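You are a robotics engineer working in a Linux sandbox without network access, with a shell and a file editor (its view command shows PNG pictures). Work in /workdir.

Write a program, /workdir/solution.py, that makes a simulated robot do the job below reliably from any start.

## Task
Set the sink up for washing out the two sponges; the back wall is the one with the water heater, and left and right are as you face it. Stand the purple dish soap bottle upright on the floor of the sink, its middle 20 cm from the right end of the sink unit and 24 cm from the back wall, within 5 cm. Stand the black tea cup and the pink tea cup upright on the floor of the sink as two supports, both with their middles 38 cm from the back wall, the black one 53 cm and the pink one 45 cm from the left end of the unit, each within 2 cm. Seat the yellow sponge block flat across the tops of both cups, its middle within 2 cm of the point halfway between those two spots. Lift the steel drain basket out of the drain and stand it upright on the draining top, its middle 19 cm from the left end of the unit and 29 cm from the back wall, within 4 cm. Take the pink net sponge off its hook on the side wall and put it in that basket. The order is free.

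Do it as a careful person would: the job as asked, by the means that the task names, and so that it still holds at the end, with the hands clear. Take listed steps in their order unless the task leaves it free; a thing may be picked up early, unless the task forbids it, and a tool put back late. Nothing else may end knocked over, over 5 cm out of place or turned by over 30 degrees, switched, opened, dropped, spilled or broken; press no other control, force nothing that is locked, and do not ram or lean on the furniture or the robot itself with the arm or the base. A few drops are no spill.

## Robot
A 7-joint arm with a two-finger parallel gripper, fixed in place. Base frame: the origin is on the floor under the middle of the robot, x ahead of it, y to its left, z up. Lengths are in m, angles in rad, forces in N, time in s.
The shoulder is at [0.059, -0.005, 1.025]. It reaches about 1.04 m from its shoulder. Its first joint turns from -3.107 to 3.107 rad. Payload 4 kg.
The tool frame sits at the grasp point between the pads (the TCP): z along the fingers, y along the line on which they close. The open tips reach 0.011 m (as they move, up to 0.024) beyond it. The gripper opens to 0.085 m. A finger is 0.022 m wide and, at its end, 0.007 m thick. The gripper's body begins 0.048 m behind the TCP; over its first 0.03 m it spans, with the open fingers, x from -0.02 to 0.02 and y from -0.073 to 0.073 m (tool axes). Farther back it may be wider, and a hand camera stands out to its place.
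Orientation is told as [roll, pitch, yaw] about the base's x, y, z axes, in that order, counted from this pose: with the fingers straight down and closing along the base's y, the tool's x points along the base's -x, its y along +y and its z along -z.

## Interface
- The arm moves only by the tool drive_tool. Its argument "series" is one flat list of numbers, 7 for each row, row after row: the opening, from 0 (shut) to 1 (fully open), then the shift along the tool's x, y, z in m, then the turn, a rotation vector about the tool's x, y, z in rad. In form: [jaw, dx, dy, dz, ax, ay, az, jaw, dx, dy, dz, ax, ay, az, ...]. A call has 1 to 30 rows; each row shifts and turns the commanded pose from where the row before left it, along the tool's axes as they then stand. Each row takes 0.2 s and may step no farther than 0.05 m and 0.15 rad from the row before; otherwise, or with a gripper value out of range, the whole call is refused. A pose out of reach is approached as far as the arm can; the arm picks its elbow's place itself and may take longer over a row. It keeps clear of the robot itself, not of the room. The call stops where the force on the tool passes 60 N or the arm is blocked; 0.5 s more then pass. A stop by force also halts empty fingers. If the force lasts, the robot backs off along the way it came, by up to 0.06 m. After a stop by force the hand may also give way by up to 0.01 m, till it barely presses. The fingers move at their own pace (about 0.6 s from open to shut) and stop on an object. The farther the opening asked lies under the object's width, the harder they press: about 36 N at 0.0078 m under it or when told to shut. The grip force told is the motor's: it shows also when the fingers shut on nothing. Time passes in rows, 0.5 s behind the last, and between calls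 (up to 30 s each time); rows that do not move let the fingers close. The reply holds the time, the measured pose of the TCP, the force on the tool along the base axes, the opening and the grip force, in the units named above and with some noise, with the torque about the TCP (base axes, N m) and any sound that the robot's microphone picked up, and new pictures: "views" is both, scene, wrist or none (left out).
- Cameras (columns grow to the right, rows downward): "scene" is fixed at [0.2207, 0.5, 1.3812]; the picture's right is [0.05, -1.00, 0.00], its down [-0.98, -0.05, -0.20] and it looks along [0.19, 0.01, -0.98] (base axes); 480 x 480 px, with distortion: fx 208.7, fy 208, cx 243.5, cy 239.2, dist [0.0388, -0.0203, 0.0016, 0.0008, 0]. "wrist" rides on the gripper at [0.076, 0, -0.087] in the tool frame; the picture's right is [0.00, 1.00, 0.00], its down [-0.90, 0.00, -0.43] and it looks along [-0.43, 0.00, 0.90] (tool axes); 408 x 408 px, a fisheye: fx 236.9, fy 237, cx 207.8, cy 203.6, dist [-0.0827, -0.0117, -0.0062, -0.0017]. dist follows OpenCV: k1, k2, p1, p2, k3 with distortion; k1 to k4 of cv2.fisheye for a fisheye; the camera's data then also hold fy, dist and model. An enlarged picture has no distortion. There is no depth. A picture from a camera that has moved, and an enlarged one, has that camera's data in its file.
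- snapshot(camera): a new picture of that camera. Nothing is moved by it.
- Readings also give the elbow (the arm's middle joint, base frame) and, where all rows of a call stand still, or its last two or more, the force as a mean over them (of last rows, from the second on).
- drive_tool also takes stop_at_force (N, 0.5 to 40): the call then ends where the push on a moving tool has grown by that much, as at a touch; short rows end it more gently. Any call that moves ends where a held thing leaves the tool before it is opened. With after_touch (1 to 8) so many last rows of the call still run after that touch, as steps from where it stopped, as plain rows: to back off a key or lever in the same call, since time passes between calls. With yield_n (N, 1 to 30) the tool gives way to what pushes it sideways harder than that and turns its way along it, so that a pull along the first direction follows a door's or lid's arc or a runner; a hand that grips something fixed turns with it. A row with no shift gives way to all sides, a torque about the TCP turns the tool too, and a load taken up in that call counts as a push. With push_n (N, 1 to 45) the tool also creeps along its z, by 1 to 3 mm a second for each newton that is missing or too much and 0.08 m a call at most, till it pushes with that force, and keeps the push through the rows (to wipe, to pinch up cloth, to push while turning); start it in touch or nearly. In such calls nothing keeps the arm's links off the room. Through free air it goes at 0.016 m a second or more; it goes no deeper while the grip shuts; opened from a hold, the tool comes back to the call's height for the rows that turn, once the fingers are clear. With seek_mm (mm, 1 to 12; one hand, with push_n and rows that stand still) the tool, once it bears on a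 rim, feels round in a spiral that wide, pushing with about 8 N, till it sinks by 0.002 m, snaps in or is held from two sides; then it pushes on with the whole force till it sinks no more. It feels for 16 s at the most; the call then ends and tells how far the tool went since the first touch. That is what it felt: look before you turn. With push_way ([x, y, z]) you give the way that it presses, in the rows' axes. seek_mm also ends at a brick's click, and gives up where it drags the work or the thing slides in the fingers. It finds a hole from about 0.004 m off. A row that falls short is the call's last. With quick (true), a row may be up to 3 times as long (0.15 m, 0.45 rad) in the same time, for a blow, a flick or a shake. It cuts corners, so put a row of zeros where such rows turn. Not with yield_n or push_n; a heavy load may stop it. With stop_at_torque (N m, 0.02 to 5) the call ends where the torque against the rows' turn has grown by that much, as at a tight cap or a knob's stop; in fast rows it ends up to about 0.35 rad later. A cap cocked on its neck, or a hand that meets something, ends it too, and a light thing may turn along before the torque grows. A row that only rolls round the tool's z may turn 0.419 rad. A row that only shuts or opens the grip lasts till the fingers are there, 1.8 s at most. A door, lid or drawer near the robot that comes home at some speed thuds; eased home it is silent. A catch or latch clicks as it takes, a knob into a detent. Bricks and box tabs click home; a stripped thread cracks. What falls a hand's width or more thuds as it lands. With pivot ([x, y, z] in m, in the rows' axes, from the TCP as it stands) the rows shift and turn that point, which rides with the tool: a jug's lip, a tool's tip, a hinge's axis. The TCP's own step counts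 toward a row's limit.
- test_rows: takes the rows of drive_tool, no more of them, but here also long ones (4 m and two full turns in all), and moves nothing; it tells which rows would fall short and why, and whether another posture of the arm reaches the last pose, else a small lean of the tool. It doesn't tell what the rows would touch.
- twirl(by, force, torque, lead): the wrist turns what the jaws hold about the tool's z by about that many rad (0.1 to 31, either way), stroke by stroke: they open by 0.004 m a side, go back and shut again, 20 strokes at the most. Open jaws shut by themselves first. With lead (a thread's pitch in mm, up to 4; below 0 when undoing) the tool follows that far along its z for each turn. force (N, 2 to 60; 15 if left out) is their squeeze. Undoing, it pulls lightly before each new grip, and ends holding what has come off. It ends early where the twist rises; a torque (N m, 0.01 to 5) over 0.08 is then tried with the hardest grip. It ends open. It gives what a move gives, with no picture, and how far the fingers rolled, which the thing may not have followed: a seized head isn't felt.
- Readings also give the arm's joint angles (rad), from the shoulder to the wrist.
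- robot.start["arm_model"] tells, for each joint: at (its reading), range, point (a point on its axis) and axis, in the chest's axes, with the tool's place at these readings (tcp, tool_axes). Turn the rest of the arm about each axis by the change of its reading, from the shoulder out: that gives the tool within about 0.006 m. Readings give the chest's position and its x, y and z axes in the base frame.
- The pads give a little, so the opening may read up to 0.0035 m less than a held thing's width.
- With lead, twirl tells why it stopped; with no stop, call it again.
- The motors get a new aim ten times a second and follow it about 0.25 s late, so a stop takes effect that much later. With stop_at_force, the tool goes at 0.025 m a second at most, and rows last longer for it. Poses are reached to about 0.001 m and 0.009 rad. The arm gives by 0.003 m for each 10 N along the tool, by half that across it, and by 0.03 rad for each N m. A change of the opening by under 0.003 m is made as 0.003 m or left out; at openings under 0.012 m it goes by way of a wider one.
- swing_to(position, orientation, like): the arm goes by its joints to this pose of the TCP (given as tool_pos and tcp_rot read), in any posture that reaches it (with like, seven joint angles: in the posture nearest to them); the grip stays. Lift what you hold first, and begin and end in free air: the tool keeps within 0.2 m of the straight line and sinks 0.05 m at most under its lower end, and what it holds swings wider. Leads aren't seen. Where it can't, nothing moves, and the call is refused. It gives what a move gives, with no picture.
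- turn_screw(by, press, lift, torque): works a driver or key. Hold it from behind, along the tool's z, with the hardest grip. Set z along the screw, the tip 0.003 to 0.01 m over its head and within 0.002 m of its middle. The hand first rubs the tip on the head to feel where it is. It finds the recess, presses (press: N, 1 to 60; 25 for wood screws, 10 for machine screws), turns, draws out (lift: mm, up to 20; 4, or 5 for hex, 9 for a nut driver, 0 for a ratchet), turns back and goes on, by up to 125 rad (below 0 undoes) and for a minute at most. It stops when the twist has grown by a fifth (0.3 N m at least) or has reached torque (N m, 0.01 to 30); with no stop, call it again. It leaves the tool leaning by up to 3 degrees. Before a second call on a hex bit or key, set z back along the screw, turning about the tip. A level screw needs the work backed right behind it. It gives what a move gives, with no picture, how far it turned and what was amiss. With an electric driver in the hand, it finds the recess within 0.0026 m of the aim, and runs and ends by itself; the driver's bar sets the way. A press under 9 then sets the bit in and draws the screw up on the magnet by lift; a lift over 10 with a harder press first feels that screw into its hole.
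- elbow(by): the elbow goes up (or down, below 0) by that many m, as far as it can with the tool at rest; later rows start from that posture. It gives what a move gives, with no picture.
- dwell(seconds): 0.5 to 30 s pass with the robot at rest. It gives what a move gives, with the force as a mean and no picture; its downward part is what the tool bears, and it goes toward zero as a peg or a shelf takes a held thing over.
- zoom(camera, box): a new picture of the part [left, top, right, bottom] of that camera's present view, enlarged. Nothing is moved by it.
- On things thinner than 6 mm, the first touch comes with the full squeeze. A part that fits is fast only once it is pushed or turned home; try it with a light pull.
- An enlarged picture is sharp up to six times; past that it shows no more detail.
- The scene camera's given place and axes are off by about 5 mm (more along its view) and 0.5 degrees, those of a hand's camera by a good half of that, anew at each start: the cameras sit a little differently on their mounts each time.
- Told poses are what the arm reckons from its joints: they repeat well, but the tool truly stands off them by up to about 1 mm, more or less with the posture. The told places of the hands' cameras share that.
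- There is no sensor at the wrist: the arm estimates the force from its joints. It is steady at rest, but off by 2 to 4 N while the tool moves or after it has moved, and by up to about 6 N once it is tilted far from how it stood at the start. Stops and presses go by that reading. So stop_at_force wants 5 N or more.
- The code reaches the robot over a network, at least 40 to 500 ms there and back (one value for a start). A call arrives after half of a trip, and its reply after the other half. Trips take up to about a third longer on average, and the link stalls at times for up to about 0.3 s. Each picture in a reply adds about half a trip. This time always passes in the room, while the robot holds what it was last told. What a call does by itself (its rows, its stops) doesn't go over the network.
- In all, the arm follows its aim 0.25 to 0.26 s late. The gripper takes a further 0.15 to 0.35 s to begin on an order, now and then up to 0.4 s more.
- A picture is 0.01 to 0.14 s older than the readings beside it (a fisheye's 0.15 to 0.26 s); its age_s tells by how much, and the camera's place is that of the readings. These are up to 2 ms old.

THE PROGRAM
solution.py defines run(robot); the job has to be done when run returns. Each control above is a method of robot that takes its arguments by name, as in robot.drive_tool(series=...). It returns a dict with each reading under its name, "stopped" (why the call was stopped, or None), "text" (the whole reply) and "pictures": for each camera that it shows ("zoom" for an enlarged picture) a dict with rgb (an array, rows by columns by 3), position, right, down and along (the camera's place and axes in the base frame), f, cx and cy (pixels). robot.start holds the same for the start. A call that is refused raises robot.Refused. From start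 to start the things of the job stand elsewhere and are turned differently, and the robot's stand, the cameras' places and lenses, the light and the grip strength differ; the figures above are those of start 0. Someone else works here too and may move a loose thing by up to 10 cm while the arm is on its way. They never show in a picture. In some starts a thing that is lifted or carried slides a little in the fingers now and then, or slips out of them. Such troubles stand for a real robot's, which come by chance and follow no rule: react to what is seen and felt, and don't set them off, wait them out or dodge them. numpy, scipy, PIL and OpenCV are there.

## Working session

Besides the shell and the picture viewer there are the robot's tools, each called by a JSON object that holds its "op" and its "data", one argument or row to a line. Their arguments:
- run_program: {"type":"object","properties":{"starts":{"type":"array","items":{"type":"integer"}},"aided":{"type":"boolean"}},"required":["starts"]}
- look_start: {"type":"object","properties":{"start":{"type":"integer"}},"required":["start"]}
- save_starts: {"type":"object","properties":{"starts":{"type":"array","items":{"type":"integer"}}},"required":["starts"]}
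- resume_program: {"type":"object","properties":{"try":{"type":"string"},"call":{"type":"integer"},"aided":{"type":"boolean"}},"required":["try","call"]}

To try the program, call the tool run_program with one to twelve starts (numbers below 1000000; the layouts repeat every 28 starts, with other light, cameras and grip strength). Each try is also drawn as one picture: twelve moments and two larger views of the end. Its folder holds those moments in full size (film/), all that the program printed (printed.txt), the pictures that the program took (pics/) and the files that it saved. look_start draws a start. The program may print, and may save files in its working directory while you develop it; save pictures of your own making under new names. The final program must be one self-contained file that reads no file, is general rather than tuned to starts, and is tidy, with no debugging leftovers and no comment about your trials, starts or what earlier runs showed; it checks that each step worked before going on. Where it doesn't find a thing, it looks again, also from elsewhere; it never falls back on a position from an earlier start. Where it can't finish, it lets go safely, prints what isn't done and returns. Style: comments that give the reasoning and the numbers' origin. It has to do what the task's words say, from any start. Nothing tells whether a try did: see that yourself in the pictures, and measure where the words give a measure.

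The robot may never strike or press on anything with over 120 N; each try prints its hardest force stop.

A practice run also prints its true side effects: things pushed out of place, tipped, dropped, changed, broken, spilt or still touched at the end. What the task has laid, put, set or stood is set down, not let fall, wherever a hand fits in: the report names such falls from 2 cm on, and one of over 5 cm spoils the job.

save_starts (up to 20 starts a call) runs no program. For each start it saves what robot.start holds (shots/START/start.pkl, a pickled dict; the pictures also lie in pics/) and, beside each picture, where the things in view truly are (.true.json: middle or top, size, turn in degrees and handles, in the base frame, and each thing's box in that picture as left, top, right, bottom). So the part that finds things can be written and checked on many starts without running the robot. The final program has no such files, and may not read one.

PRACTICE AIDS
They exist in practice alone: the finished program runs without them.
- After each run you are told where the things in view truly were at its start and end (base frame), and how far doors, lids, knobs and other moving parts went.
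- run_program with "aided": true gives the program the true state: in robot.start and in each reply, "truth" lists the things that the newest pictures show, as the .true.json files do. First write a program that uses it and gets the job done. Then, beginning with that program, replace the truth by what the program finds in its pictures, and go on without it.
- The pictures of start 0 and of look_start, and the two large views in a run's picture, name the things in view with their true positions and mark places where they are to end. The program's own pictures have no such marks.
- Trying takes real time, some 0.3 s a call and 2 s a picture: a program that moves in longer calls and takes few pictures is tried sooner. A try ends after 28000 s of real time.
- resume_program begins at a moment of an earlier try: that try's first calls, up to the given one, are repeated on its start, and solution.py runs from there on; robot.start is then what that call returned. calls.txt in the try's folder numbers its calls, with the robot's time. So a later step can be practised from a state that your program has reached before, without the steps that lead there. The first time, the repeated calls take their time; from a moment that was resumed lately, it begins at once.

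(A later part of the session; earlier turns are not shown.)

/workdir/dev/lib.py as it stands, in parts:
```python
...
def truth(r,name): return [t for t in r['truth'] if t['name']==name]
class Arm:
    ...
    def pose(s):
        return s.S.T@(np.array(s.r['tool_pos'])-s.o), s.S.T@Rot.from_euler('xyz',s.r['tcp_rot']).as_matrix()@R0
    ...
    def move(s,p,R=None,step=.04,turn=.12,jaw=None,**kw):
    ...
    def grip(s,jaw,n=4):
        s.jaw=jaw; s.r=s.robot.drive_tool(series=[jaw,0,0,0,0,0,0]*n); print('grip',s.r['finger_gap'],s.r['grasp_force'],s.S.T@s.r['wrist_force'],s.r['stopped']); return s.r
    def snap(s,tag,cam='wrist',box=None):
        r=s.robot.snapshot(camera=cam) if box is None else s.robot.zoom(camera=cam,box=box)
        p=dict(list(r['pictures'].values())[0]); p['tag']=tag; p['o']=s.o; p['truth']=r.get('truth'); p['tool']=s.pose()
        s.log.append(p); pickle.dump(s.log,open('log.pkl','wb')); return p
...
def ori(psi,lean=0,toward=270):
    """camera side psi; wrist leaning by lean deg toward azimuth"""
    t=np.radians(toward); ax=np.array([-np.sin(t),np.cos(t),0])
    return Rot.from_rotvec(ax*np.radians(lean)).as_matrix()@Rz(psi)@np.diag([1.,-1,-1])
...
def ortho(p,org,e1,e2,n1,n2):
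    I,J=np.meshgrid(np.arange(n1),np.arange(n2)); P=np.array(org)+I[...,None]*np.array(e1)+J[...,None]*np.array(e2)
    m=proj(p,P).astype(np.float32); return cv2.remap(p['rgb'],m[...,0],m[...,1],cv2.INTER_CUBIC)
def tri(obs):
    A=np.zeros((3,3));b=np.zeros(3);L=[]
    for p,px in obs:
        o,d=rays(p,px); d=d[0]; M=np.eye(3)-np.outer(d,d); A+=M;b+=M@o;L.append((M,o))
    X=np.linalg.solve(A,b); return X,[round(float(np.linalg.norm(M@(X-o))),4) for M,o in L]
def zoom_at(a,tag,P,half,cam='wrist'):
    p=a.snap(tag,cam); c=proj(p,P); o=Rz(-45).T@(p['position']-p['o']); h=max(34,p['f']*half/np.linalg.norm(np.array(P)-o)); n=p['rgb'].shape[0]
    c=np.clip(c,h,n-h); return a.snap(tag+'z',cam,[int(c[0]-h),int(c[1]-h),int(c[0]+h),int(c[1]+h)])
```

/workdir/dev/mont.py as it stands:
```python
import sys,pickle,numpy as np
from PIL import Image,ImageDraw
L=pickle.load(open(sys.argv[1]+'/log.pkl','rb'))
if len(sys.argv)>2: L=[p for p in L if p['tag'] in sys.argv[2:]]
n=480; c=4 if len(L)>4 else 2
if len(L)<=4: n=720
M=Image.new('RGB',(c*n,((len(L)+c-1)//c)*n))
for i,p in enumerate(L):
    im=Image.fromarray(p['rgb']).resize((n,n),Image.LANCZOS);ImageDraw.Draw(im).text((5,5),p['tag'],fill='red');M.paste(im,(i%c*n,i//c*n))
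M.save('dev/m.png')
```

{"op": "run_program", "data": {
  "starts": [0],
  "aided": true
}}

```text
start 0: the program ran to its end; ended at 62 s after 41 calls; force stops 0; side effects: none; picture: runs/005_start0/film.png
truly, at the start (base frame, m): dish soap bottle middle [0.152, 0.668, 0.894], turned 136.0 degrees; sink bowl top [0.485, 0.35, 0.64], turned -45.0 degrees; tea cup middle [-0.014, 0.664, 0.839], turned -88.0 degrees; tea cup middle [0.141, 0.566, 0.839], turned -45.0 degrees; kitchen sponge middle [0.516, 0.205, 0.655]; drain basket middle [0.52, 0.382, 0.588], turned -25.0 degrees; draining top top [0.127, 0.651, 0.8], turned -45.0 degrees; net sponge middle [0.662, 0.066, 1.163], turned -40.0 degrees; heater outlet lever middle [0.513, 0.409, 0.94], turned to 0.0 degrees (shut 0.0, open 70.0); cold tap spout middle [0.675, 0.415, 0.922], turned to 0.0 degrees (shut 0.0, open 100.0); heater outlet hose middle [0.483, 0.523, 0.988], turned to 0.0 degrees (shut 0.0, open 40.0); cold tap handle middle [0.693, 0.502, 1.042], turned to 0.0 degrees (shut 0.0, open 150.0); heater water valve middle [0.655, 0.54, 1.049], turned to 180.0 degrees (shut 0.0, open 180.0)
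truly, at the end (base frame, m): dish soap bottle middle [0.152, 0.668, 0.894], turned 136.0 degrees; sink bowl top [0.485, 0.35, 0.64], turned -45.0 degrees; tea cup middle [-0.014, 0.664, 0.839], turned -88.0 degrees; tea cup middle [0.141, 0.566, 0.839], turned -45.0 degrees; kitchen sponge middle [0.516, 0.205, 0.655]; drain basket middle [0.52, 0.382, 0.588], turned -25.0 degrees; draining top top [0.127, 0.651, 0.8], turned -45.0 degrees; net sponge middle [0.662, 0.066, 1.163], turned -40.0 degrees; heater gas cock middle [0.233, 0.898, 1.007], turned to 90.0 degrees (shut 0.0, open 90.0); spare gas cock middle [0.295, 0.836, 0.897], turned to 0.0 degrees (shut 0.0, open 90.0); heater battery drawer middle [0.392, 0.781, 1.076], slid to 0.0 (shut 0.0, open 0.085); drain lid middle [0.215, 0.877, 0.813], turned -20.0 degrees; heater ignition button middle [0.451, 0.593, 1.093], slid to -0.0 (shut 0.0, open 0.005); heater temperature dial middle [0.462, 0.604, 1.093], turned to 100.0 degrees (shut 0.0, open 200.0); heater outlet hose middle [0.483, 0.523, 0.988], turned to 0.0 degrees (shut 0.0, open 40.0)
truly, parts that move: heater outlet lever turns from 0 (shut) to 70 (open) degrees: 0 at the start, 0 to 0 on the way, 0 at the end; cold tap spout turns from 0 (shut) to 100 (open) degrees: 0 at the start, 0 to 0 on the way, 0 at the end; heater outlet hose turns from 0 (shut) to 40 (open) degrees: 0 at the start, 0 to 0 on the way, 0 at the end; cold tap handle turns from 0 (shut) to 150 (open) degrees: 0 at the start, 0 to 0 on the way, 0 at the end; heater water valve turns from 0 (shut) to 180 (open) degrees: 180 at the start, 180 to 180 on the way, 180 at the end; heater ignition button slides from 0 (shut) to 5 (open) mm: -0 at the start, -0 to -0 on the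 way, -0 at the end; heater temperature dial turns from 0 (shut) to 200 (open) degrees: 100 at the start, 100 to 100 on the way, 100 at the end; heater capacity slider slides from 0 (shut) to 32 (open) mm: 32 at the start, 32 to 32 on the way, 32 at the end
04] rot err 0.007 F [-0.4243 -2.4042  0.4   ] gap 0.0852 0.1 q [0.452, 0.958, -0.229, 1.749, 0.016, 0.148, -1.007] elb [ 0.0645 -0.2256  1.2679] 
move [ 0.   -0.06  0.72] err [ 0.0005  0.0002 -0.0016] rot err 0.008 F [-0.2121  0.0707  1.1   ] gap 0.0852 0.1 q [0.531, 0.841, -0.126, 1.868, 0.005, 0.29, -1.052] elb [ 0.031  -0.246   1.3061] 
move [ 0.   -0.06  0.72] err [ 0.0004 -0.0002  0.0013] rot err 0.005 F [ 0.2121  0.495  -0.9   ] gap 0.0852 0.0 q [0.51, 0.838, -0.225, 1.89, 0.538, 0.29, -0.368] elb [ 0.0374 -0.2494  1.3071] 
move [ 0.   -0.07  0.72] err [ 0.0004  0.0001 -0.0012] rot err 0.005 F [ 0.6364 -0.6364  0.8   ] gap 0.0852 0.0 q [0.305, 0.902, -0.524, 1.913, 1.068, 0.426, 0.574] elb [ 0.1038 -0.2595  1.2881] 
move [ 0.   -0.08  0.9 ] err [ 0.0001 -0.0002  0.0009] rot err 0.008 F [-1.0607 -1.2021  0.    ] gap 0.0852 0.0 q [0.278, 0.49, -0.532, 1.827, 0.353, 0.728, -0.195] elb [ 0.0474 -0.3796  1.398 ] 
move [ 0.   -0.08  1.  ] err [-0.0007 -0.0002 -0.0004] rot err 0.005 F [-0.4243 -0.2828 -2.5   ] gap 0.0852 0.0 q [0.555, 0.435, -0.175, 1.461, 0.075, 1.257, -1.525] elb [-0.0071 -0.3777  1.4071] 
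move [ 0.15  -0.076  1.2  ] err [-0.0002  0.0008 -0.0001] rot err 0.004 F [-1.6971 -0.8485 -1.8   ] gap 0.0852 0.0 q [0.958, 0.41, 0.061, 1.339, 1.011, 1.58, -1.777] elb [-0.0762 -0.3818  1.4111] 
move [ 0.2  -0.15  1.22] err [ 0.0005  0.0002 -0.0003] rot err 0.006 F [-0.7778 -0.0707  0.7   ] gap 0.0852 0.0 q [0.834, -0.147, 0.099, 2.098, 1.452, 0.852, -1.784] elb [-0.0446 -0.6089  1.4411] 
move [ 0.26 -0.2   1.22] err [ 0.0001  0.0004 -0.0001] rot err 0.005 F [-0.8485 -0.2828  0.4   ] gap 0.0852 0.0 q [1.087, -0.529, 0.841, 2.262, 2.122, 0.175, -1.766] elb [ 0.0163 -0.7447  1.3902] 
move [ 0.15  -0.076  1.2  ] err [-0.0007 -0.0001  0.0003] rot err 0.006 F [-0.3536 -1.4849 -0.5   ] gap 0.0852 0.0 q [1.005, 0.405, 0.133, 1.344, 0.983, 1.557, -1.765] elb [-0.0834 -0.3848  1.4109] 
move [ 0.   -0.08  1.05] err [ 0.0008  0.0008 -0.0005] rot err 0.007 F [ 0.5657 -0.1414  0.2   ] gap 0.0852 0.1 q [0.632, 0.396, -0.061, 1.349, 0.03, 1.395, -1.48] elb [-0.0228 -0.3889  1.4131] 
move [-0.35 -0.1   1.05] err [-0.0004  0.0011  0.    ] rot err 0.006 F [ 0.2828 -0.1414 -0.2   ] gap 0.0852 0.0 q [1.293, 0.576, -0.15, 1.063, 0.086, 1.515, -2.213] elb [-0.1592 -0.3457  1.378 ] 
move [-0.5  -0.1   1.05] err [0.0003 0.0001 0.0012] rot err 0.008 F [-0.5657 -0.9899 -0.9   ] gap 0.0852 0.0 q [1.539, 0.883, -0.122, 0.473, 0.096, 1.782, -2.386] elb [-0.2707 -0.3076  1.2919]
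```

```bash
cd /workdir; head -30 runs/005_start0/printed.txt | cut -c1-250; python3 dev/mont.py runs/005_start0 b cz dz ez fz gz hz iz iz2 j jz kz
```

```text
move [-0.05 -0.12  1.03] err [-0.001  -0.0004 -0.0001] rot err 0.004 F [ 0.5657 -0.8485 -1.5   ] gap 0.0852 0.0 q [0.29, 0.389, -0.709, 1.529, 0.262, 1.323, 1.328] elb [ 0.0268 -0.4144  1.4161] 
time_s: 3.6
tool_pos: [0.3648, 0.3004, 1.0299]
tcp_rot: [-0.003, 0.0, -0.789]
wrist_force: [0.3, -1.0, -1.2]
ft_torque: [0.31, -0.12, -0.03]
finger_gap: 0.0852
grasp_force: 0.0
joint angles: [0.412, 0.353, -0.515, 1.531, 0.178, 1.309, 1.408]
elbow: [0.1931, 0.0511, 1.4209]
out of reach, approached as far as the arm can: row 1
chest position: [0.0, 0.0, 1.0248]
chest axes: [[1.0, 0.0, 0.0], [0.0, 1.0, 0.0], [0.0, 0.0, 1.0]]
move [-0.05 -0.12  1.03] err [0.0001 0.     0.0001] rot err 0.005 F [-0.1414 -0.4243 -0.1   ] gap 0.0852 0.0 q [0.614, 0.312, -0.216, 1.545, 0.066, 1.288, -0.056] elb [-0.0256 -0.4227  1.426 ] 
move [-0.05 -0.12  1.03] err [0.0004 0.0004 0.0004] rot err 0.007 F [-0.7778 -0.3536  0.6   ] gap 0.0852 0.1 q [0.817, 0.3, 0.056, 1.55, -0.016, 1.288, -1.539] elb [-0.0516 -0.4237  1.4272] 
every row is in reach
move [ 0.   -0.06  0.8 ] err [ 0.0003 -0.0012 -0.0007] rot err 0.009 F [-1.1314 -1.4142  0.7   ] gap 0.0852 0.1 q [0.674, 0.649, 0.023, 1.868, -0.087, 0.459, -1.365] elb [-0.0197 -0.2954  1.36  ] 
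move [0.   0.02 0.7 ] err [-0.0003  0.0001  0.0004] rot err 0.007 F [-0.4243 -2.4042  0.4   ] gap 0.0852 0.1 q [0.452, 0.958, -0.229, 1.749, 0.016, 0.148, -1.007] elb [ 0.0645 -0.2256  1.2679] 
move [ 0.   -0.06  0.72] err [ 0.0005  0.0002 -0.0016] rot err 0.008 F [-0.2121  0.0707  1.1   ] gap 0.0852 0.1 q [0.531, 0.841, -0.126, 1.868, 0.005, 0.29, -1.052] elb [ 0.031  -0.246   1.3061] 
move [ 0.   -0.06  0.72] err [ 0.0004 -0.0002  0.0013] rot err 0.005 F [ 0.2121  0.495  -0.9   ] gap 0.0852 0.0 q [0.51, 0.838, -0.225, 1.89, 0.538, 0.29, -0.368] elb [ 0.0374 -0.2494  1.3071] 
move [ 0.   -0.07  0.72] err [ 0.0004  0.0001 -0.0012] rot err 0.005 F [ 0.6364 -0.6364  0.8   ] gap 0.0852 0.0 q [0.305, 0.902, -0.524, 1.913, 1.068, 0.426, 0.574] elb [ 0.1038 -0.2595  1.2881] 
move [ 0.   -0.08  0.9 ] err [ 0.0001 -0.0002  0.0009] rot err 0.008 F [-1.0607 -1.2021  0.    ] gap 0.0852 0.0 q [0.278, 0.49, -0.532, 1.827, 0.353, 0.728, -0.195] elb [ 0.0474 -0.3796  1.398 ] 
move [ 0.   -0.08  1.  ] err [-0.0007 -0.0002 -0.0004] rot err 0.005 F [-0.4243 -0.2828 -2.5   ] gap 0.0852 0.0 q [0.555, 0.435, -0.175, 1.461, 0.075, 1.257, -1.525] elb [-0.0071 -0.3777  1.4071] 
move [ 0.15  -0.076  1.2  ] err [-0.0002  0.0008 -0.0001] rot err 0.004 F [-1.6971 -0.8485 -1.8   ] gap 0.0852 0.0 q [0.958, 0.41, 0.061, 1.339, 1.011, 1.58, -1.777] elb [-0.0762 -0.3818  1.4111] 
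move [ 0.2  -0.15  1.22] err [ 0.0005  0.0002 -0.0003] rot err 0.006 F [-0.7778 -0.0707  0.7   ] gap 0.0852 0.0 q [0.834, -0.147, 0.099, 2.098, 1.452, 0.852, -1.784] elb [-0.0446 -0.6089  1.4411] 
move [ 0.26 -0.2   1.22] err [ 0.0001  0.0004 -0.0001] rot err 0.005 F [-0.8485 -0.2828  0.4   ] gap 0.0852 0.0 q [1.087, -0.529, 0.841, 2.262, 2.122, 0.175, -1.766] elb [ 0.0163 -0.7447  1.3902] 
move [ 0.15  -0.076  1.2  ] err [-0.0007 -0.0001  0.0003] rot err 0.006 F [-0.3536 -1.4849 -0.5   ] gap 0.0852 0.0 q [1.005, 0.405, 0.133, 1.344, 0.983, 1.557, -1.765] elb [-0.0834 -0.3848  1.4109] 
move [ 0.   -0.08  1.05] err [ 0.0008  0.0008 -0.0005] rot err 0.007 F [ 0.5657 -0.1414  0.2   ] gap 0.0852 0.1 q [0.632, 0.396, -0.061, 1.349, 0.03, 1.395, -1.48] elb [-0.0228 -0.3889  1.4131] 
move [-0.35 -0.1   1.05] err [-0.0004  0.0011  0.    ] rot err 0.006 F [ 0.2828 -0.1414 -0.2   ] gap 0.0852 0.0 q [1.293, 0.576, -0.15, 1.063, 0.086, 1.515, -2.213] elb [-0.1592 -0.3457  1.378 ] 
move [-0.5  -0.1   1.05] err [0.0003 0.0001 0.0012] rot err 0.008 F [-0.5657 -0.9899 -0.9   ] gap 0.0852 0.0 q [1.539, 0.883, -0.122, 0.473, 0.096, 1.782, -2.386] elb [-0.2707 -0.3076  1.2919] 
```

View /workdir/dev/m.png

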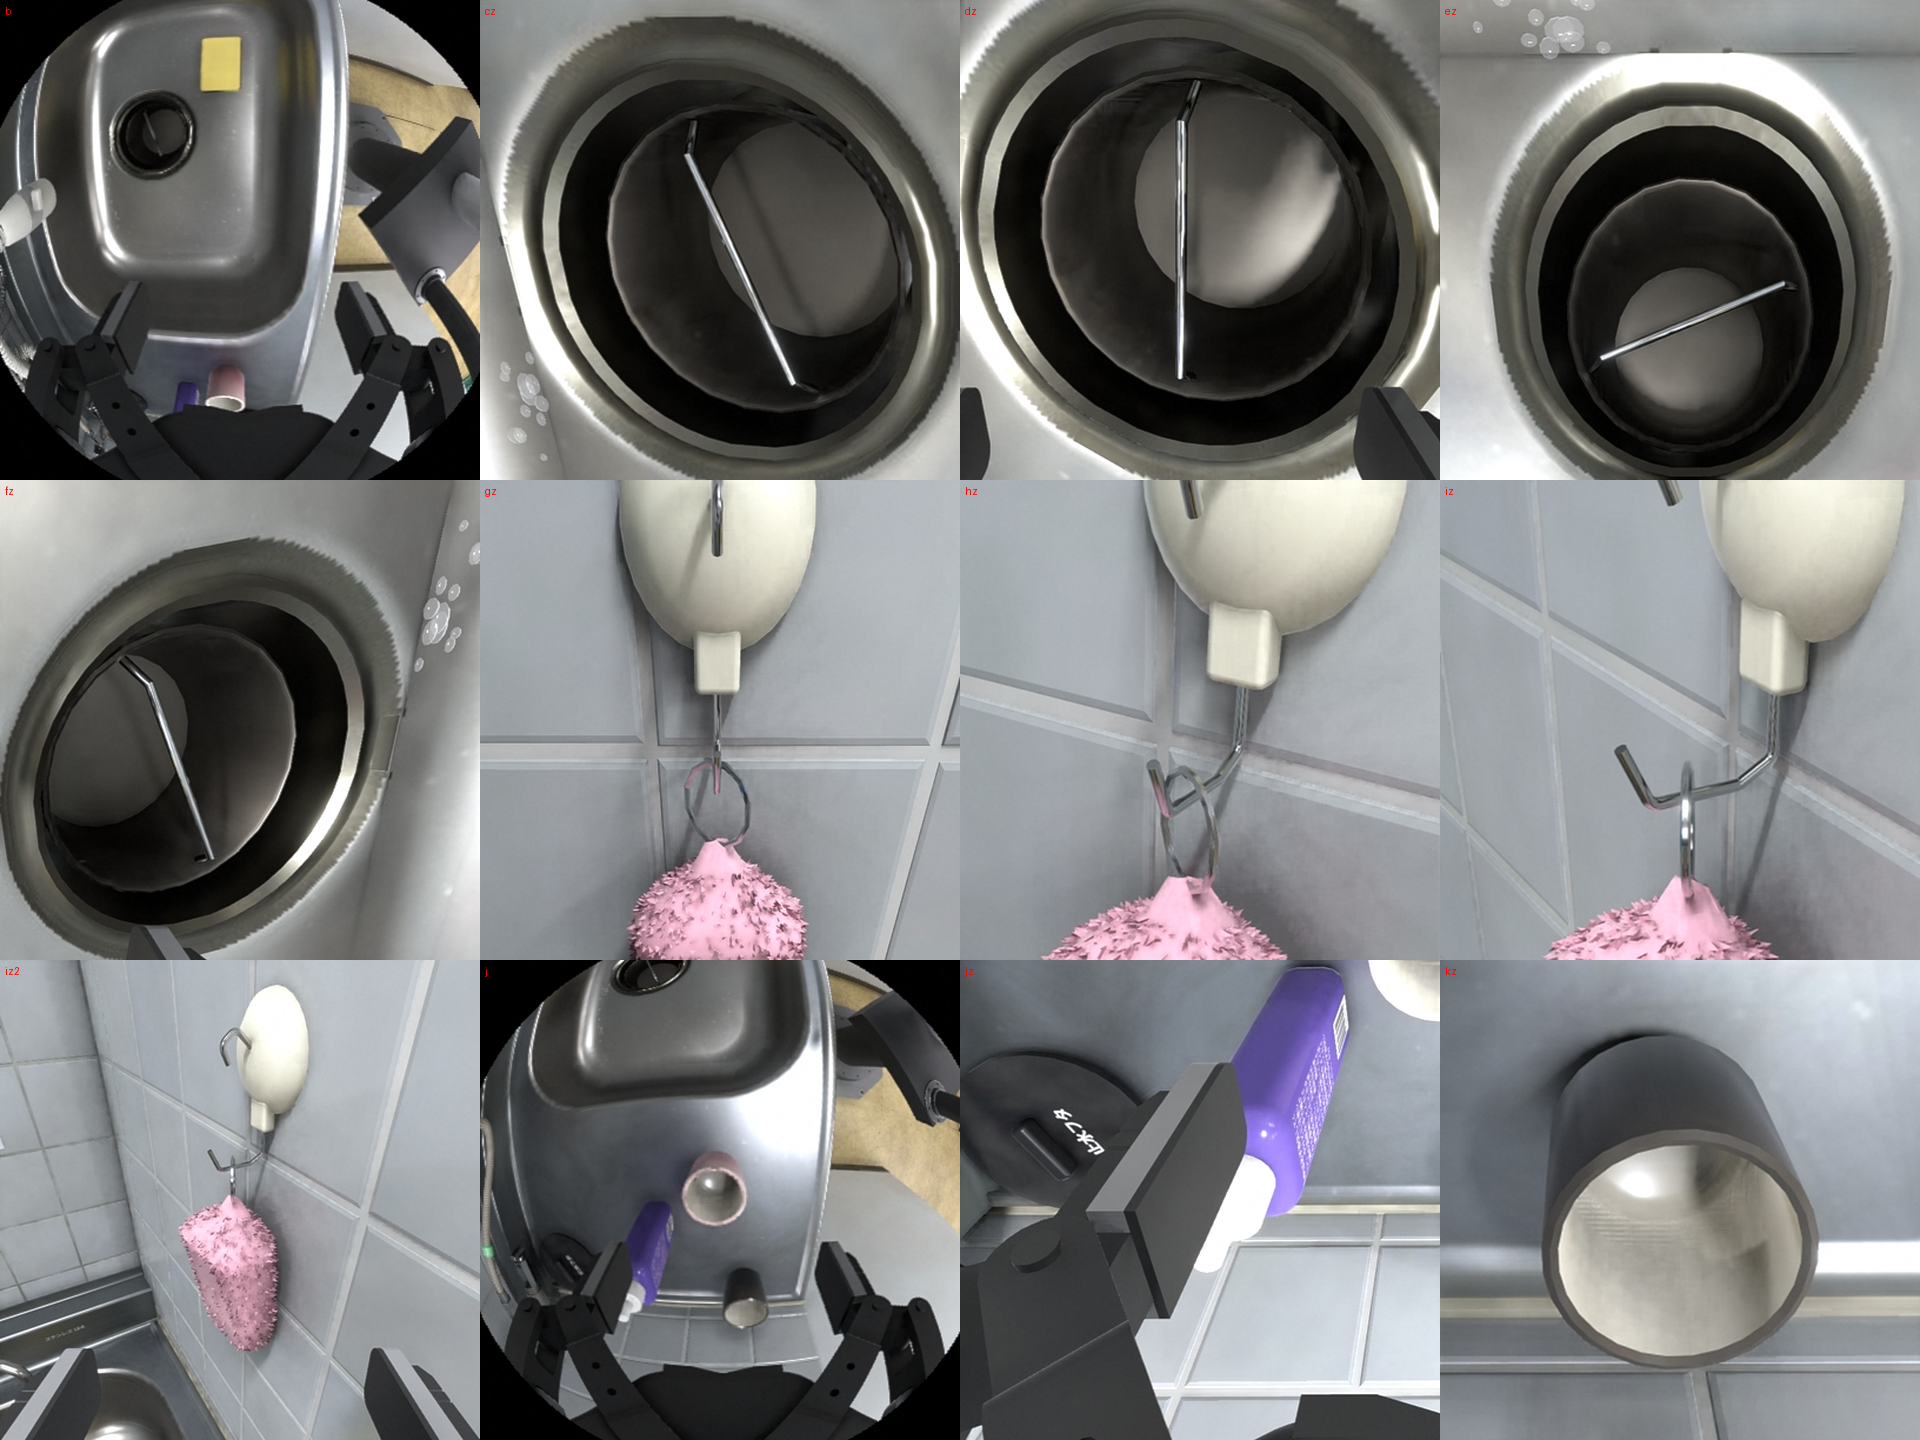

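```bash
cd /workdir; cat > dev/meas.py <<'E'
exec(open('/workdir/dev/lib.py').read())
from PIL import Image
A={p['tag']:p for p in pickle.load(open('runs/004_start0/log.pkl','rb'))}
B={p['tag']:p for p in pickle.load(open('runs/005_start0/log.pkl','rb'))}
print({k:(v if k not in('rgb','truth') else None) for k,v in B['cz'].items()},B['cz']['rgb'].shape)
def T(name,D,**k):
    obs=[]
    for t,(x,y) in k.items():
        p=D[t]; s=p['rgb'].shape[0]/480; obs.append((p,((x%480+.5)*s-.5,(y%480+.5)*s-.5)))
    print(name,*tri(obs))
T('bail +u top',B,cz=(688,154),dz=(1182,121),ez=(1603,358),fz=(212,858))
T('bail -u top',B,cz=(794,383),dz=(1180,378),ez=(1783,285),fz=(151,684))
T('bail +u foot',B,cz=(694,121),dz=(1197,82),ez=(1591,371))
T('bail -u foot',B,cz=(816,393),ez=(1796,287),fz=(121,659))
T('hook tip',B,gz=(717,760),hz=(1154,763),iz=(1620,748))
T('hook low',B,gz=(717,790),hz=(1168,812),iz=(1652,804))
T('hook bend',B,hz=(1222,775),iz=(1740,783))
T('hook bend2',B,hz=(1240,750),iz=(1773,757))
T('ring top',B,gz=(717,762),hz=(1183,769),iz=(1687,764))
T('sponge tip',B,gz=(716,840),hz=(1185,877),iz=(1683,876))
T('lever tip',B,gz=(717,554),hz=(1191,516),iz=(1674,502))
T('block low',B,gz=(717,693),hz=(1236,686),iz=(1763,692))
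T('outlet low',A,b=(670,215),c=(1294,216))
T('outlet top',A,b=(673,278),c=(1302,278))
T('spout tip',A,b=(586,229),c=(1180,226))
T('spout bend',A,b=(590,243),c=(1186,243))
T('spout root',A,b=(648,262),c=(1238,264))
T('hose left',A,b=(808,275),c=(1379,272))
T('heater corner',A,b=(726,333),c=(1301,322))
T('sticker',A,b=(630,346),c=(1202,348))
ims=[]
for p in (A['a'],B['a'],B['b'],B['j'],A['h'],A['s']):
    im=ortho(p,[-.7,.4,.8],[.0015,0,0],[0,-.0015,0],760,480).copy()
    for u in np.arange(-.7,.45,.1): cv2.line(im,(int(round((u+.7)/.0015)),0),(int(round((u+.7)/.0015)),480),(255,0,0) if abs(u)<.01 else (0,160,0),1)
    for v in np.arange(-.3,.4,.1): cv2.line(im,(0,int(round((.4-v)/.0015))),(760,int(round((.4-v)/.0015))),(255,0,0) if abs(v)<.01 else (0,160,0),1)
    ims.append(im)
Image.fromarray(np.vstack([np.hstack(ims[i:i+2]) for i in(0,2,4)])).save('dev/m.png')
E
python3 dev/meas.py
```

```text
{'position': array([0.4856, 0.2421, 0.886 ]), 'right': array([-0.6953, -0.6987, -0.1688]), 'down': array([-0.6906,  0.5842,  0.4263]), 'along': array([-0.1992,  0.4129, -0.8886]), 'f': 628.3, 'cx': 401.4, 'cy': 356.1, 'age_s': 0.179, 'rgb': None, 'tag': 'cz', 'o': array([0.485, 0.35 , 0.   ]), 'truth': None, 'tool': (array([ 0.0003, -0.0612,  0.7993]), array([[ 1.    ,  0.0034, -0.0026],
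       [ 0.0038, -0.9861,  0.1662],
       [-0.002 , -0.1662, -0.9861]]))} (408, 408, 3)
bail +u top [0.0249 0.039  0.6687] [0.0274, 0.0341, 0.0568, 0.0067]
bail -u top [-0.0103  0.0254  0.6718] [0.0143, 0.0053, 0.0486, 0.0401]
bail +u foot [ 0.0524 -0.0066  0.8108] [0.032, 0.0373, 0.0534]
bail -u foot [-0.0145  0.0062  0.7026] [0.0117, 0.0525, 0.0504]
hook tip [ 0.3169 -0.0749  1.2428] [0.0003, 0.0004, 0.0002]
hook low [ 0.3231 -0.075   1.2312] [0.0009, 0.0003, 0.0007]
hook bend [ 0.343  -0.0758  1.2315] [0.0005, 0.0005]
hook bend2 [ 0.351  -0.0754  1.2346] [0.0001, 0.0001]
ring top [ 0.3308 -0.0744  1.237 ] [0.0005, 0.001, 0.0006]
sponge tip [ 0.3304 -0.0748  1.2134] [0.0005, 0.0003, 0.0003]
lever tip [ 0.3287 -0.0746  1.2821] [0.0006, 0.0004, 0.0005]
block low [ 0.3482 -0.075   1.2489] [0.0012, 0.0002, 0.0011]
outlet low [-0.0265  0.079   0.9011] [0.0007, 0.0007]
outlet top [-0.0331  0.0902  0.9876] [0.0015, 0.0015]
spout tip [0.1393 0.1366 0.8948] [0.0002, 0.0002]
spout bend [0.1296 0.1433 0.9195] [0.0009, 0.0009]
spout root [0.0404 0.2201 0.9319] [0.0022, 0.0022]
hose left [-0.2415  0.1769  0.9679] [0.0016, 0.0016]
heater corner [-0.1032  0.2981  1.0505] [0.0066, 0.0066]
sticker [0.1061 0.3218 1.0933] [0.0022, 0.0022]
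```

View /workdir/dev/m.png

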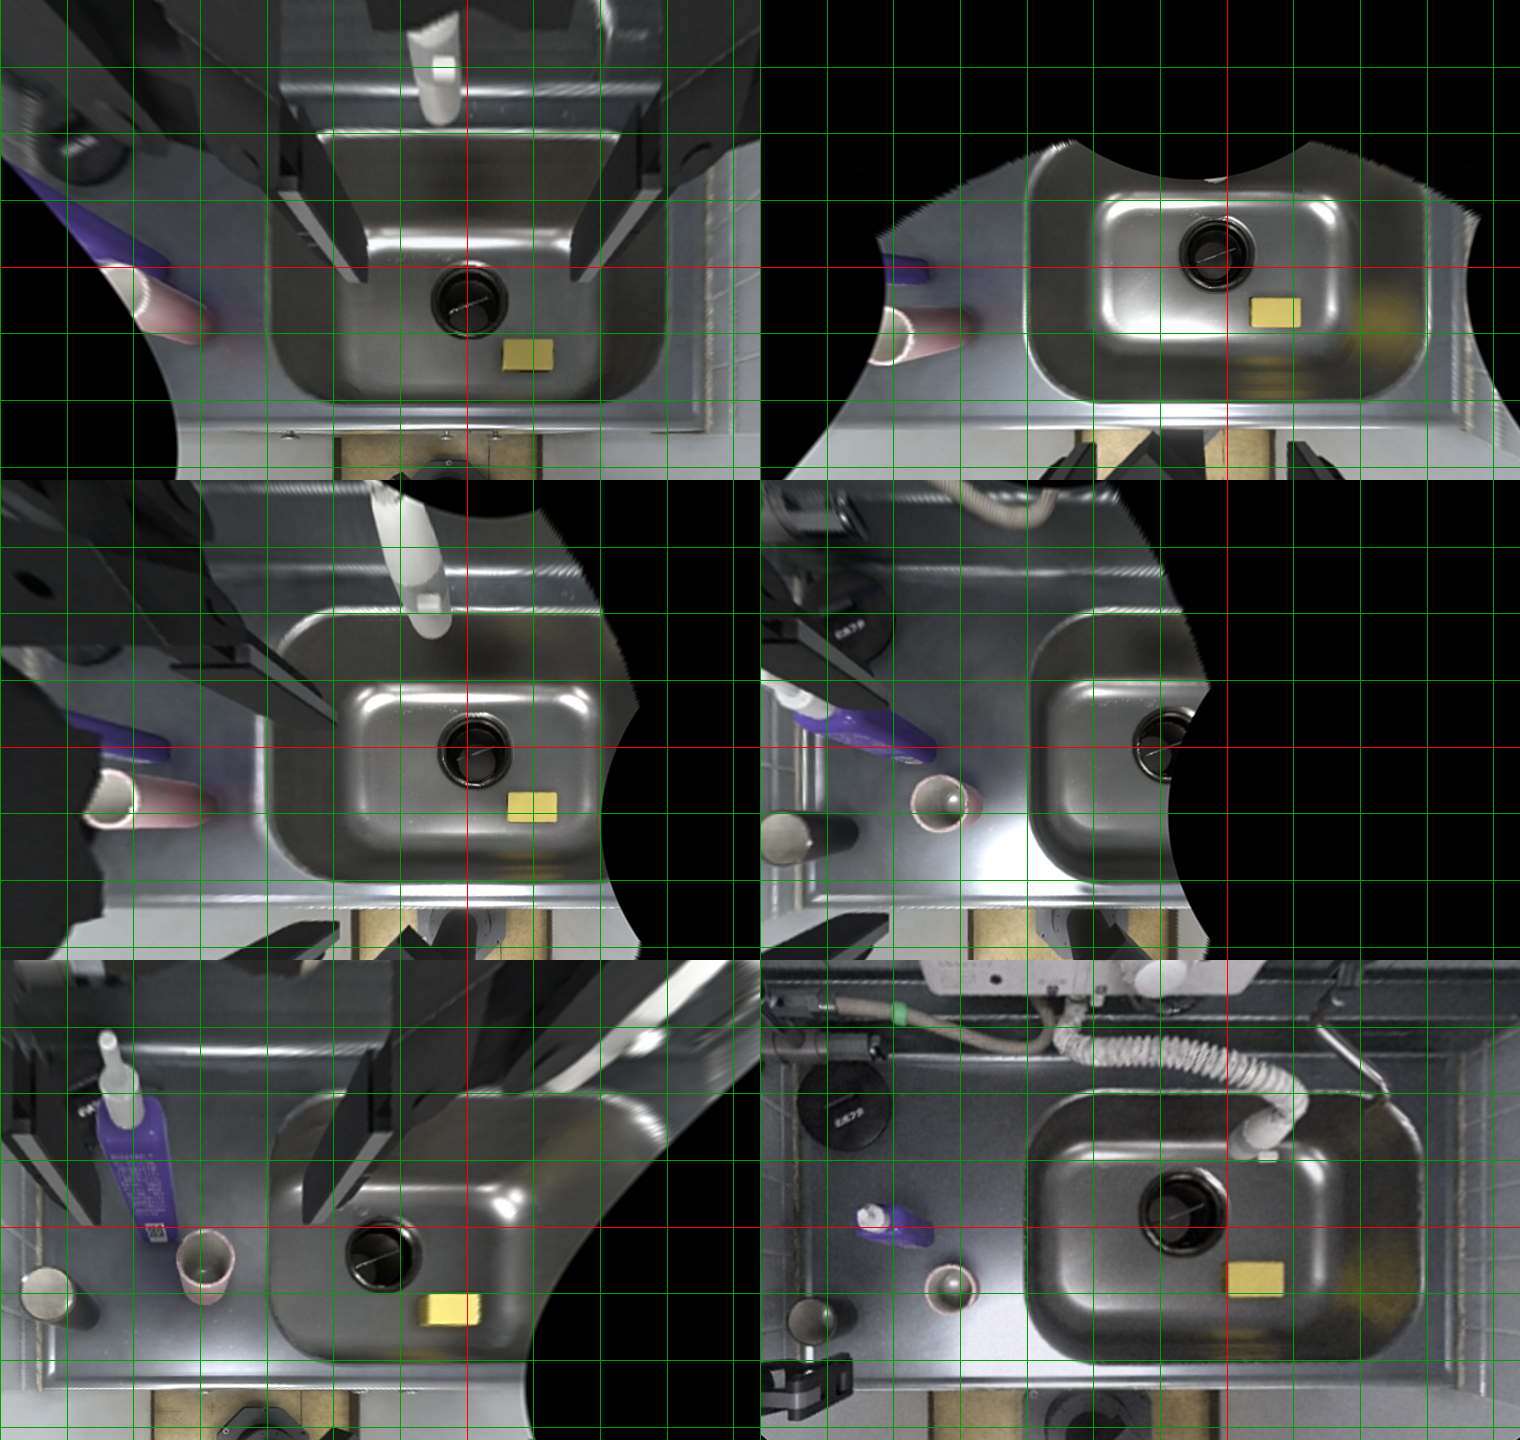

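```bash
cd /workdir; cat > dev/meas2.py <<'E'
exec(open('/workdir/dev/lib.py').read())
from PIL import Image
from scipy.optimize import least_squares
B={p['tag']:p for p in pickle.load(open('runs/005_start0/log.pkl','rb'))}
def px(t,x,y): s=408/480; return ((x%480+.5)*s-.5,(y%480+.5)*s-.5)
def T(name,D,**k): print(name,*tri([(D[t],px(t,*c)) for t,c in k.items()]))
T('bail +u top',B,cz=(688,154),dz=(1182,121),ez=(1783,285),fz=(212,858))
T('bail -u top',B,cz=(794,383),dz=(1180,378),ez=(1603,358),fz=(151,684))
T('bail +u foot',B,cz=(694,121),dz=(1197,82),ez=(1796,287))
T('bail -u foot',B,cz=(816,393),ez=(1591,371),fz=(121,659))
rows=[]
for z in(.64,.63,.62,.61,.60):
    row=[]
    for t in('cz','dz','ez','fz'):
        im=ortho(B[t],[.002-.09,.048+.09,z],[.0005,0,0],[0,-.0005,0],360,360).copy()
        im=(255*(im/255.)**.55).astype(np.uint8)
        for r in(.04,.05,.06,.07,.08): 
            for a in range(0,360,6): cv2.circle(im,(int(180+r*2000*np.cos(np.radians(a))),int(180+r*2000*np.sin(np.radians(a)))),0,(0,255,0))
        row.append(im)
    rows.append(np.vstack(row))
Image.fromarray(np.hstack(rows)).save('dev/m.png')
E
python3 dev/meas2.py
```

```text
bail +u top [0.0469 0.0653 0.6245] [0.0004, 0.0008, 0.0004, 0.0005]
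bail -u top [-0.0401  0.0333  0.6258] [0.0008, 0.0009, 0.0005, 0.0007]
bail +u foot [0.057  0.0692 0.6091] [0.0005, 0.0007, 0.0005]
bail -u foot [-0.0504  0.0302  0.6094] [0.0003, 0.0001, 0.0004]
```

View /workdir/dev/m.png

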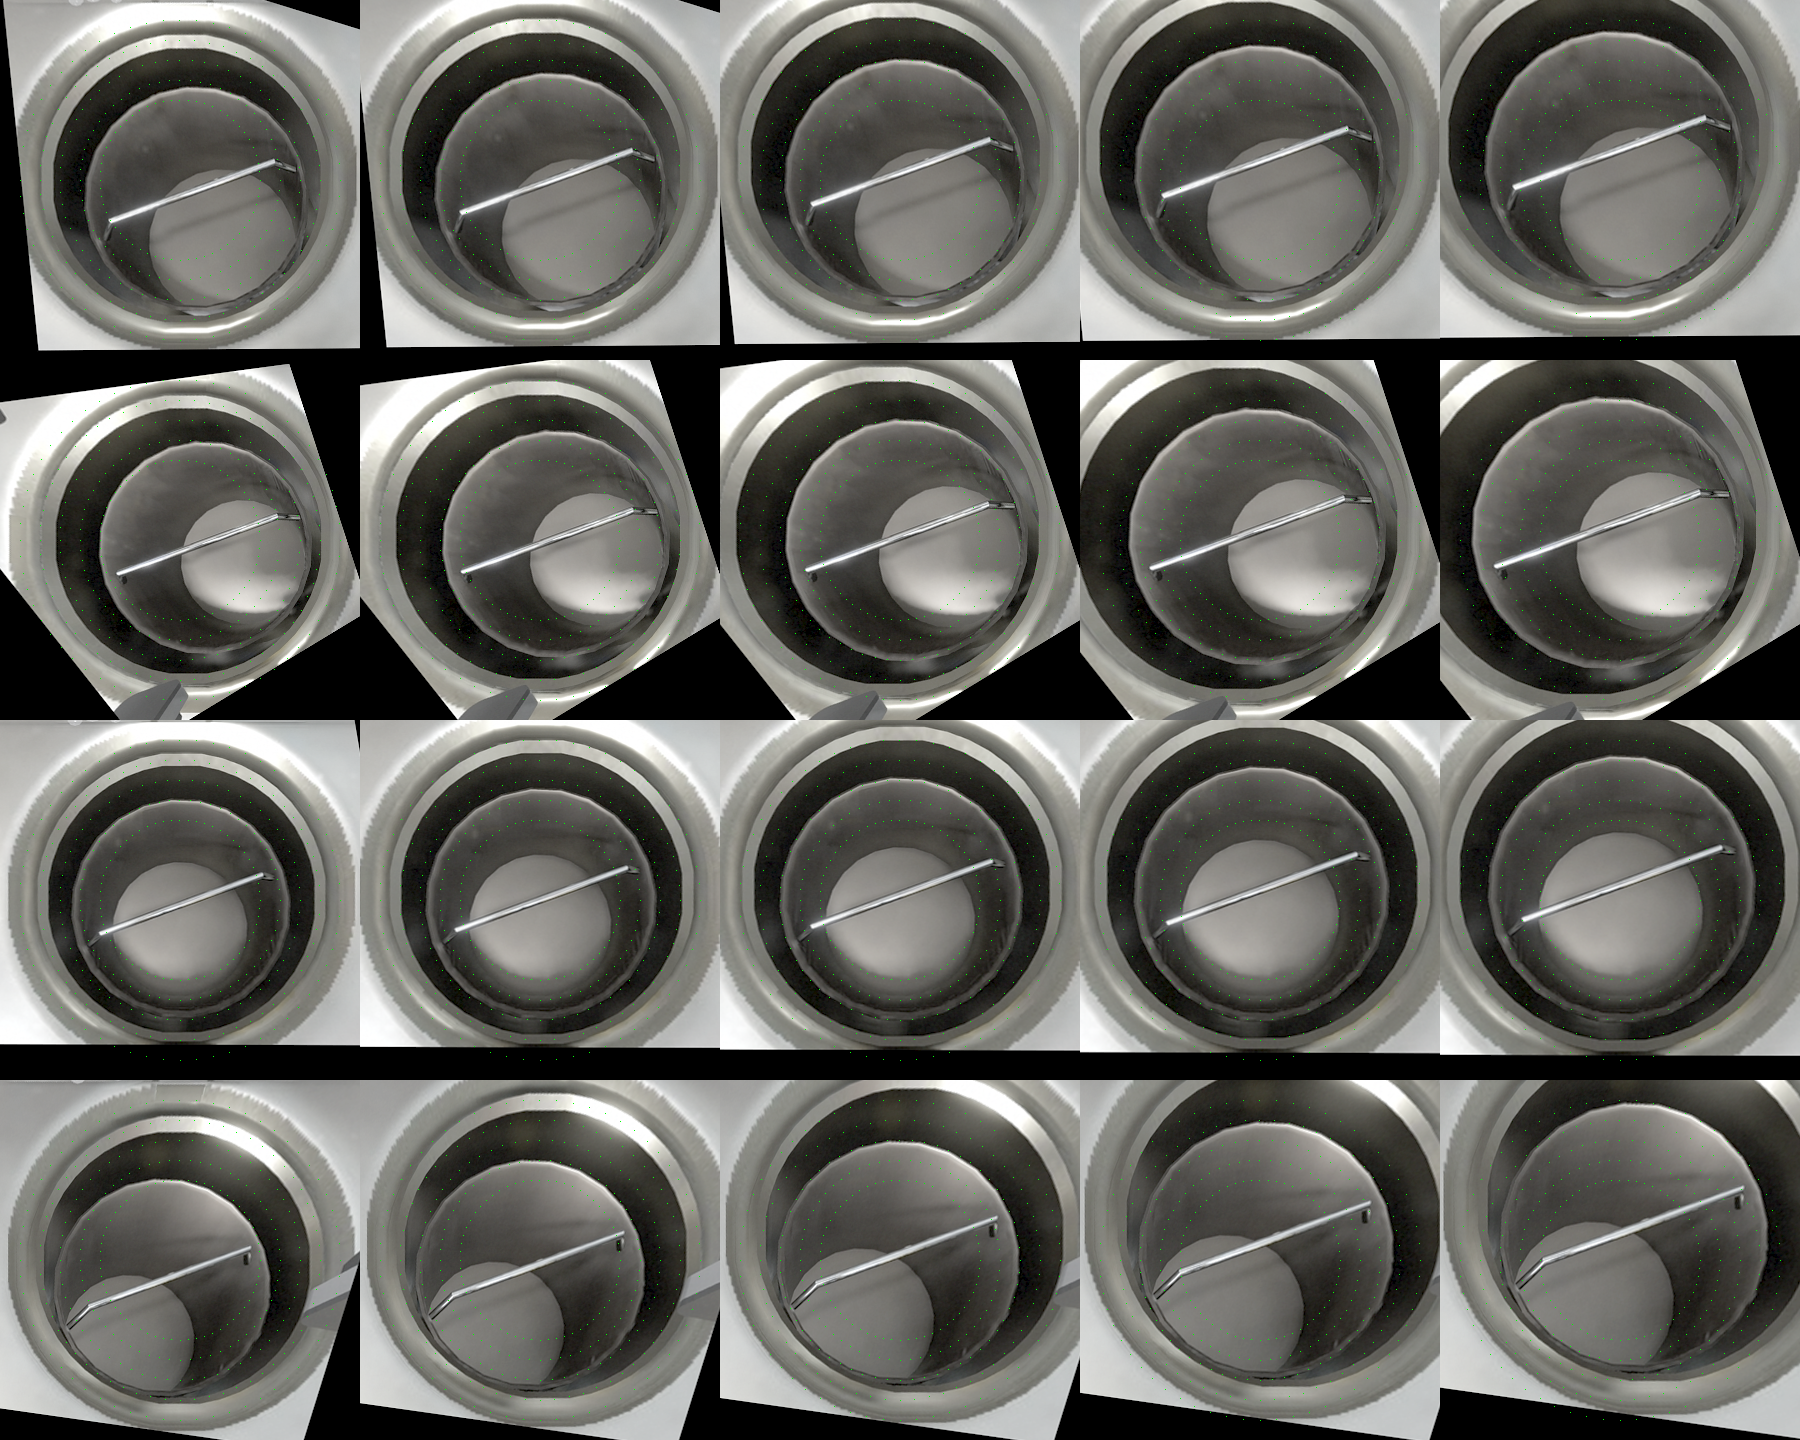

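```bash
cd /workdir; cat >> dev/lib.py <<'E'
def loc(a,name):
    r=a.robot.snapshot(camera='wrist'); 
    return [(a.S.T@(np.array(t['centre'])-a.o),t) for t in truth(r,name)]
def show(a,name):
    for p,t in loc(a,name): print('   TRUE',name,p,t.get('tilt'),t.get('yaw'),t.get('foot_top_z'),'rel tcp',p-a.pose()[0])
E
cat > solution.py <<'E'
exec(open('/workdir/dev/lib.py').read())
Z=np.array([0,0,1.])
def run(robot):
    a=Arm(robot)
    def down(p,R):
        a.move(p+Z*.02,R,step=.02)
        a.move(p-Z*.004,R,step=.002,stop_at_force=5)
    a.move([-.2,-.12,1.05],ori(180))
    a.move([-.33,-.12,1.05],ori(140,30,320)); a.snap('survey')
    b=loc(a,'dish soap bottle')[0][0]
    cups=sorted([p for p,t in loc(a,'tea cup')],key=lambda p:p[0])
    print(b,cups)
    R=ori(135,35,315); g=np.array([b[0],b[1],.968])
    a.move(g-R[:,2]*.1,R); zoom_at(a,'b0',g,.05)
    a.move(g-R[:,2]*.01,R,step=.02); a.grip(0); a.snap('b1')
    a.move(g-R[:,2]*.01+Z*.025,R,step=.01); show(a,'dish soap bottle')
    print(robot.dwell(seconds=1)['text'])
    a.move([-.28,-.02,1.0],R)
    R2=ori(90,35,270); a.move([-.1,-.06,1.0],R2); a.move([.13,-.06,1.0],R2); a.move([.154,-.03,.86],R2); 
    q=np.array([.154,.069,.808])-R2[:,2]*.01
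    a.move(q+Z*.03,R2); show(a,'dish soap bottle'); a.snap('b2')
    down(q,R2); a.grip(.8); a.move(q-R2[:,2]*.1,R2); a.snap('b3'); show(a,'dish soap bottle')
    a.move([.05,-.08,1.0],R2,jaw=1)
    for c,goal in((cups[1],[-.185,-.071]),(cups[0],[-.105,-.071])):
        R=ori(150,25,330); g=np.array([c[0],c[1],.858])
        a.move([-.2,-.1,.98],R)
        a.move(g-R[:,2]*.1,R); a.snap('c0')
        a.move(g,R,step=.02); a.grip(0); a.snap('c1')
        a.move(g+Z*.03,R,step=.01); show(a,'tea cup')
        if goal[0]>-.15: pass
        R2=ori(170,25,350)
        a.move([*goal,.888],R2); q=np.array([*goal,.698])
        down(q,R2); a.grip(1); a.move(q-R2[:,2]*.1,R2); a.snap('c3'); show(a,'tea cup')
        a.move([-.1,-.08,.98],R2)
    k=loc(a,'drain basket')[0][0]
    R=ori(200,17,290); g=np.array([k[0],k[1],.625])-R[:,2]*.008
    a.move([0,-.05,.85],R,jaw=.35); a.move(g-R[:,2]*.08,R); a.snap('k0')
    a.move(g,R,step=.01); a.grip(0); a.snap('k1')
    a.move(g+Z*.105,R,step=.015); show(a,'drain basket'); a.snap('k2')
    a.move([0,-.03,.80],R); a.move([-.1,-.03,.91],R); q=np.array([-.445,.02,.876])-R[:,2]*.008
    a.move(q+Z*.03,R); down(q,R); a.grip(.35); a.move(q-R[:,2]*.1,R); a.snap('k3'); show(a,'drain basket')
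    a.move([-.1,-.1,1.0],ori(110,10,290),jaw=1); a.move([.05,-.08,1.1],ori(20,20,200))
    R=ori(0,60,180); g=np.array([.322,-.075,1.185])
    a.move(g-R[:,2]*.12,R); a.snap('n0'); a.move(g,R,step=.01); a.snap('n1'); a.grip(.6); a.snap('n2'); show(a,'net sponge')
    a.move(g+[0,0,.008],R,step=.003); a.move(g+[-.008,0,.012],R,step=.003);a.move(g+[-.015,0,.02],R,step=.003); zoom_at(a,'n3',[.32,-.075,1.24],.04)
    a.move(g+[-.05,0,.02],R,step=.005); a.snap('n4'); show(a,'net sponge')
    a.move([.15,-.1,1.1],R); R2=ori(110,60,290); a.move([-.05,-.08,1.05],ori(55,60,235));a.move([-.25,-.05,1.02],ori(90,60,270))
    e=np.array([np.cos(np.radians(290)),np.sin(np.radians(290)),0])
    q=np.array([-.445,.02,.8+.098])+e*(.026+.006)
    a.move(q+Z*.1,R2); a.snap('n5'); show(a,'net sponge'); a.move(q,R2,step=.003,stop_at_force=5); a.snap('n6'); a.snap('n6s','scene'); show(a,'net sponge')
    a.grip(1); a.move(a.pose()[0]-R2[:,2]*.08+Z*.03,R2); a.snap('n7'); show(a,'net sponge')
    a.move([-.2,-.1,1.0],ori(150,10,300)); R=ori(180)
    a.move([.1,-.08,.95],R); s=loc(a,'kitchen sponge')[0][0]; g=np.array([s[0],s[1],.660])
    a.move(g+Z*.1,R); a.move(g,R,step=.02); a.grip(.6); a.snap('s1'); a.move(g+Z*.11,R,step=.02); show(a,'kitchen sponge')
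    q=np.array([-.145,-.071,.738]); a.move(q+Z*.03,R); a.move(q,R,step=.003,stop_at_force=5); a.grip(1); a.move(q+Z*.2,R); a.snap('s2'); show(a,'kitchen sponge')
E
```

```text
(no output)
```

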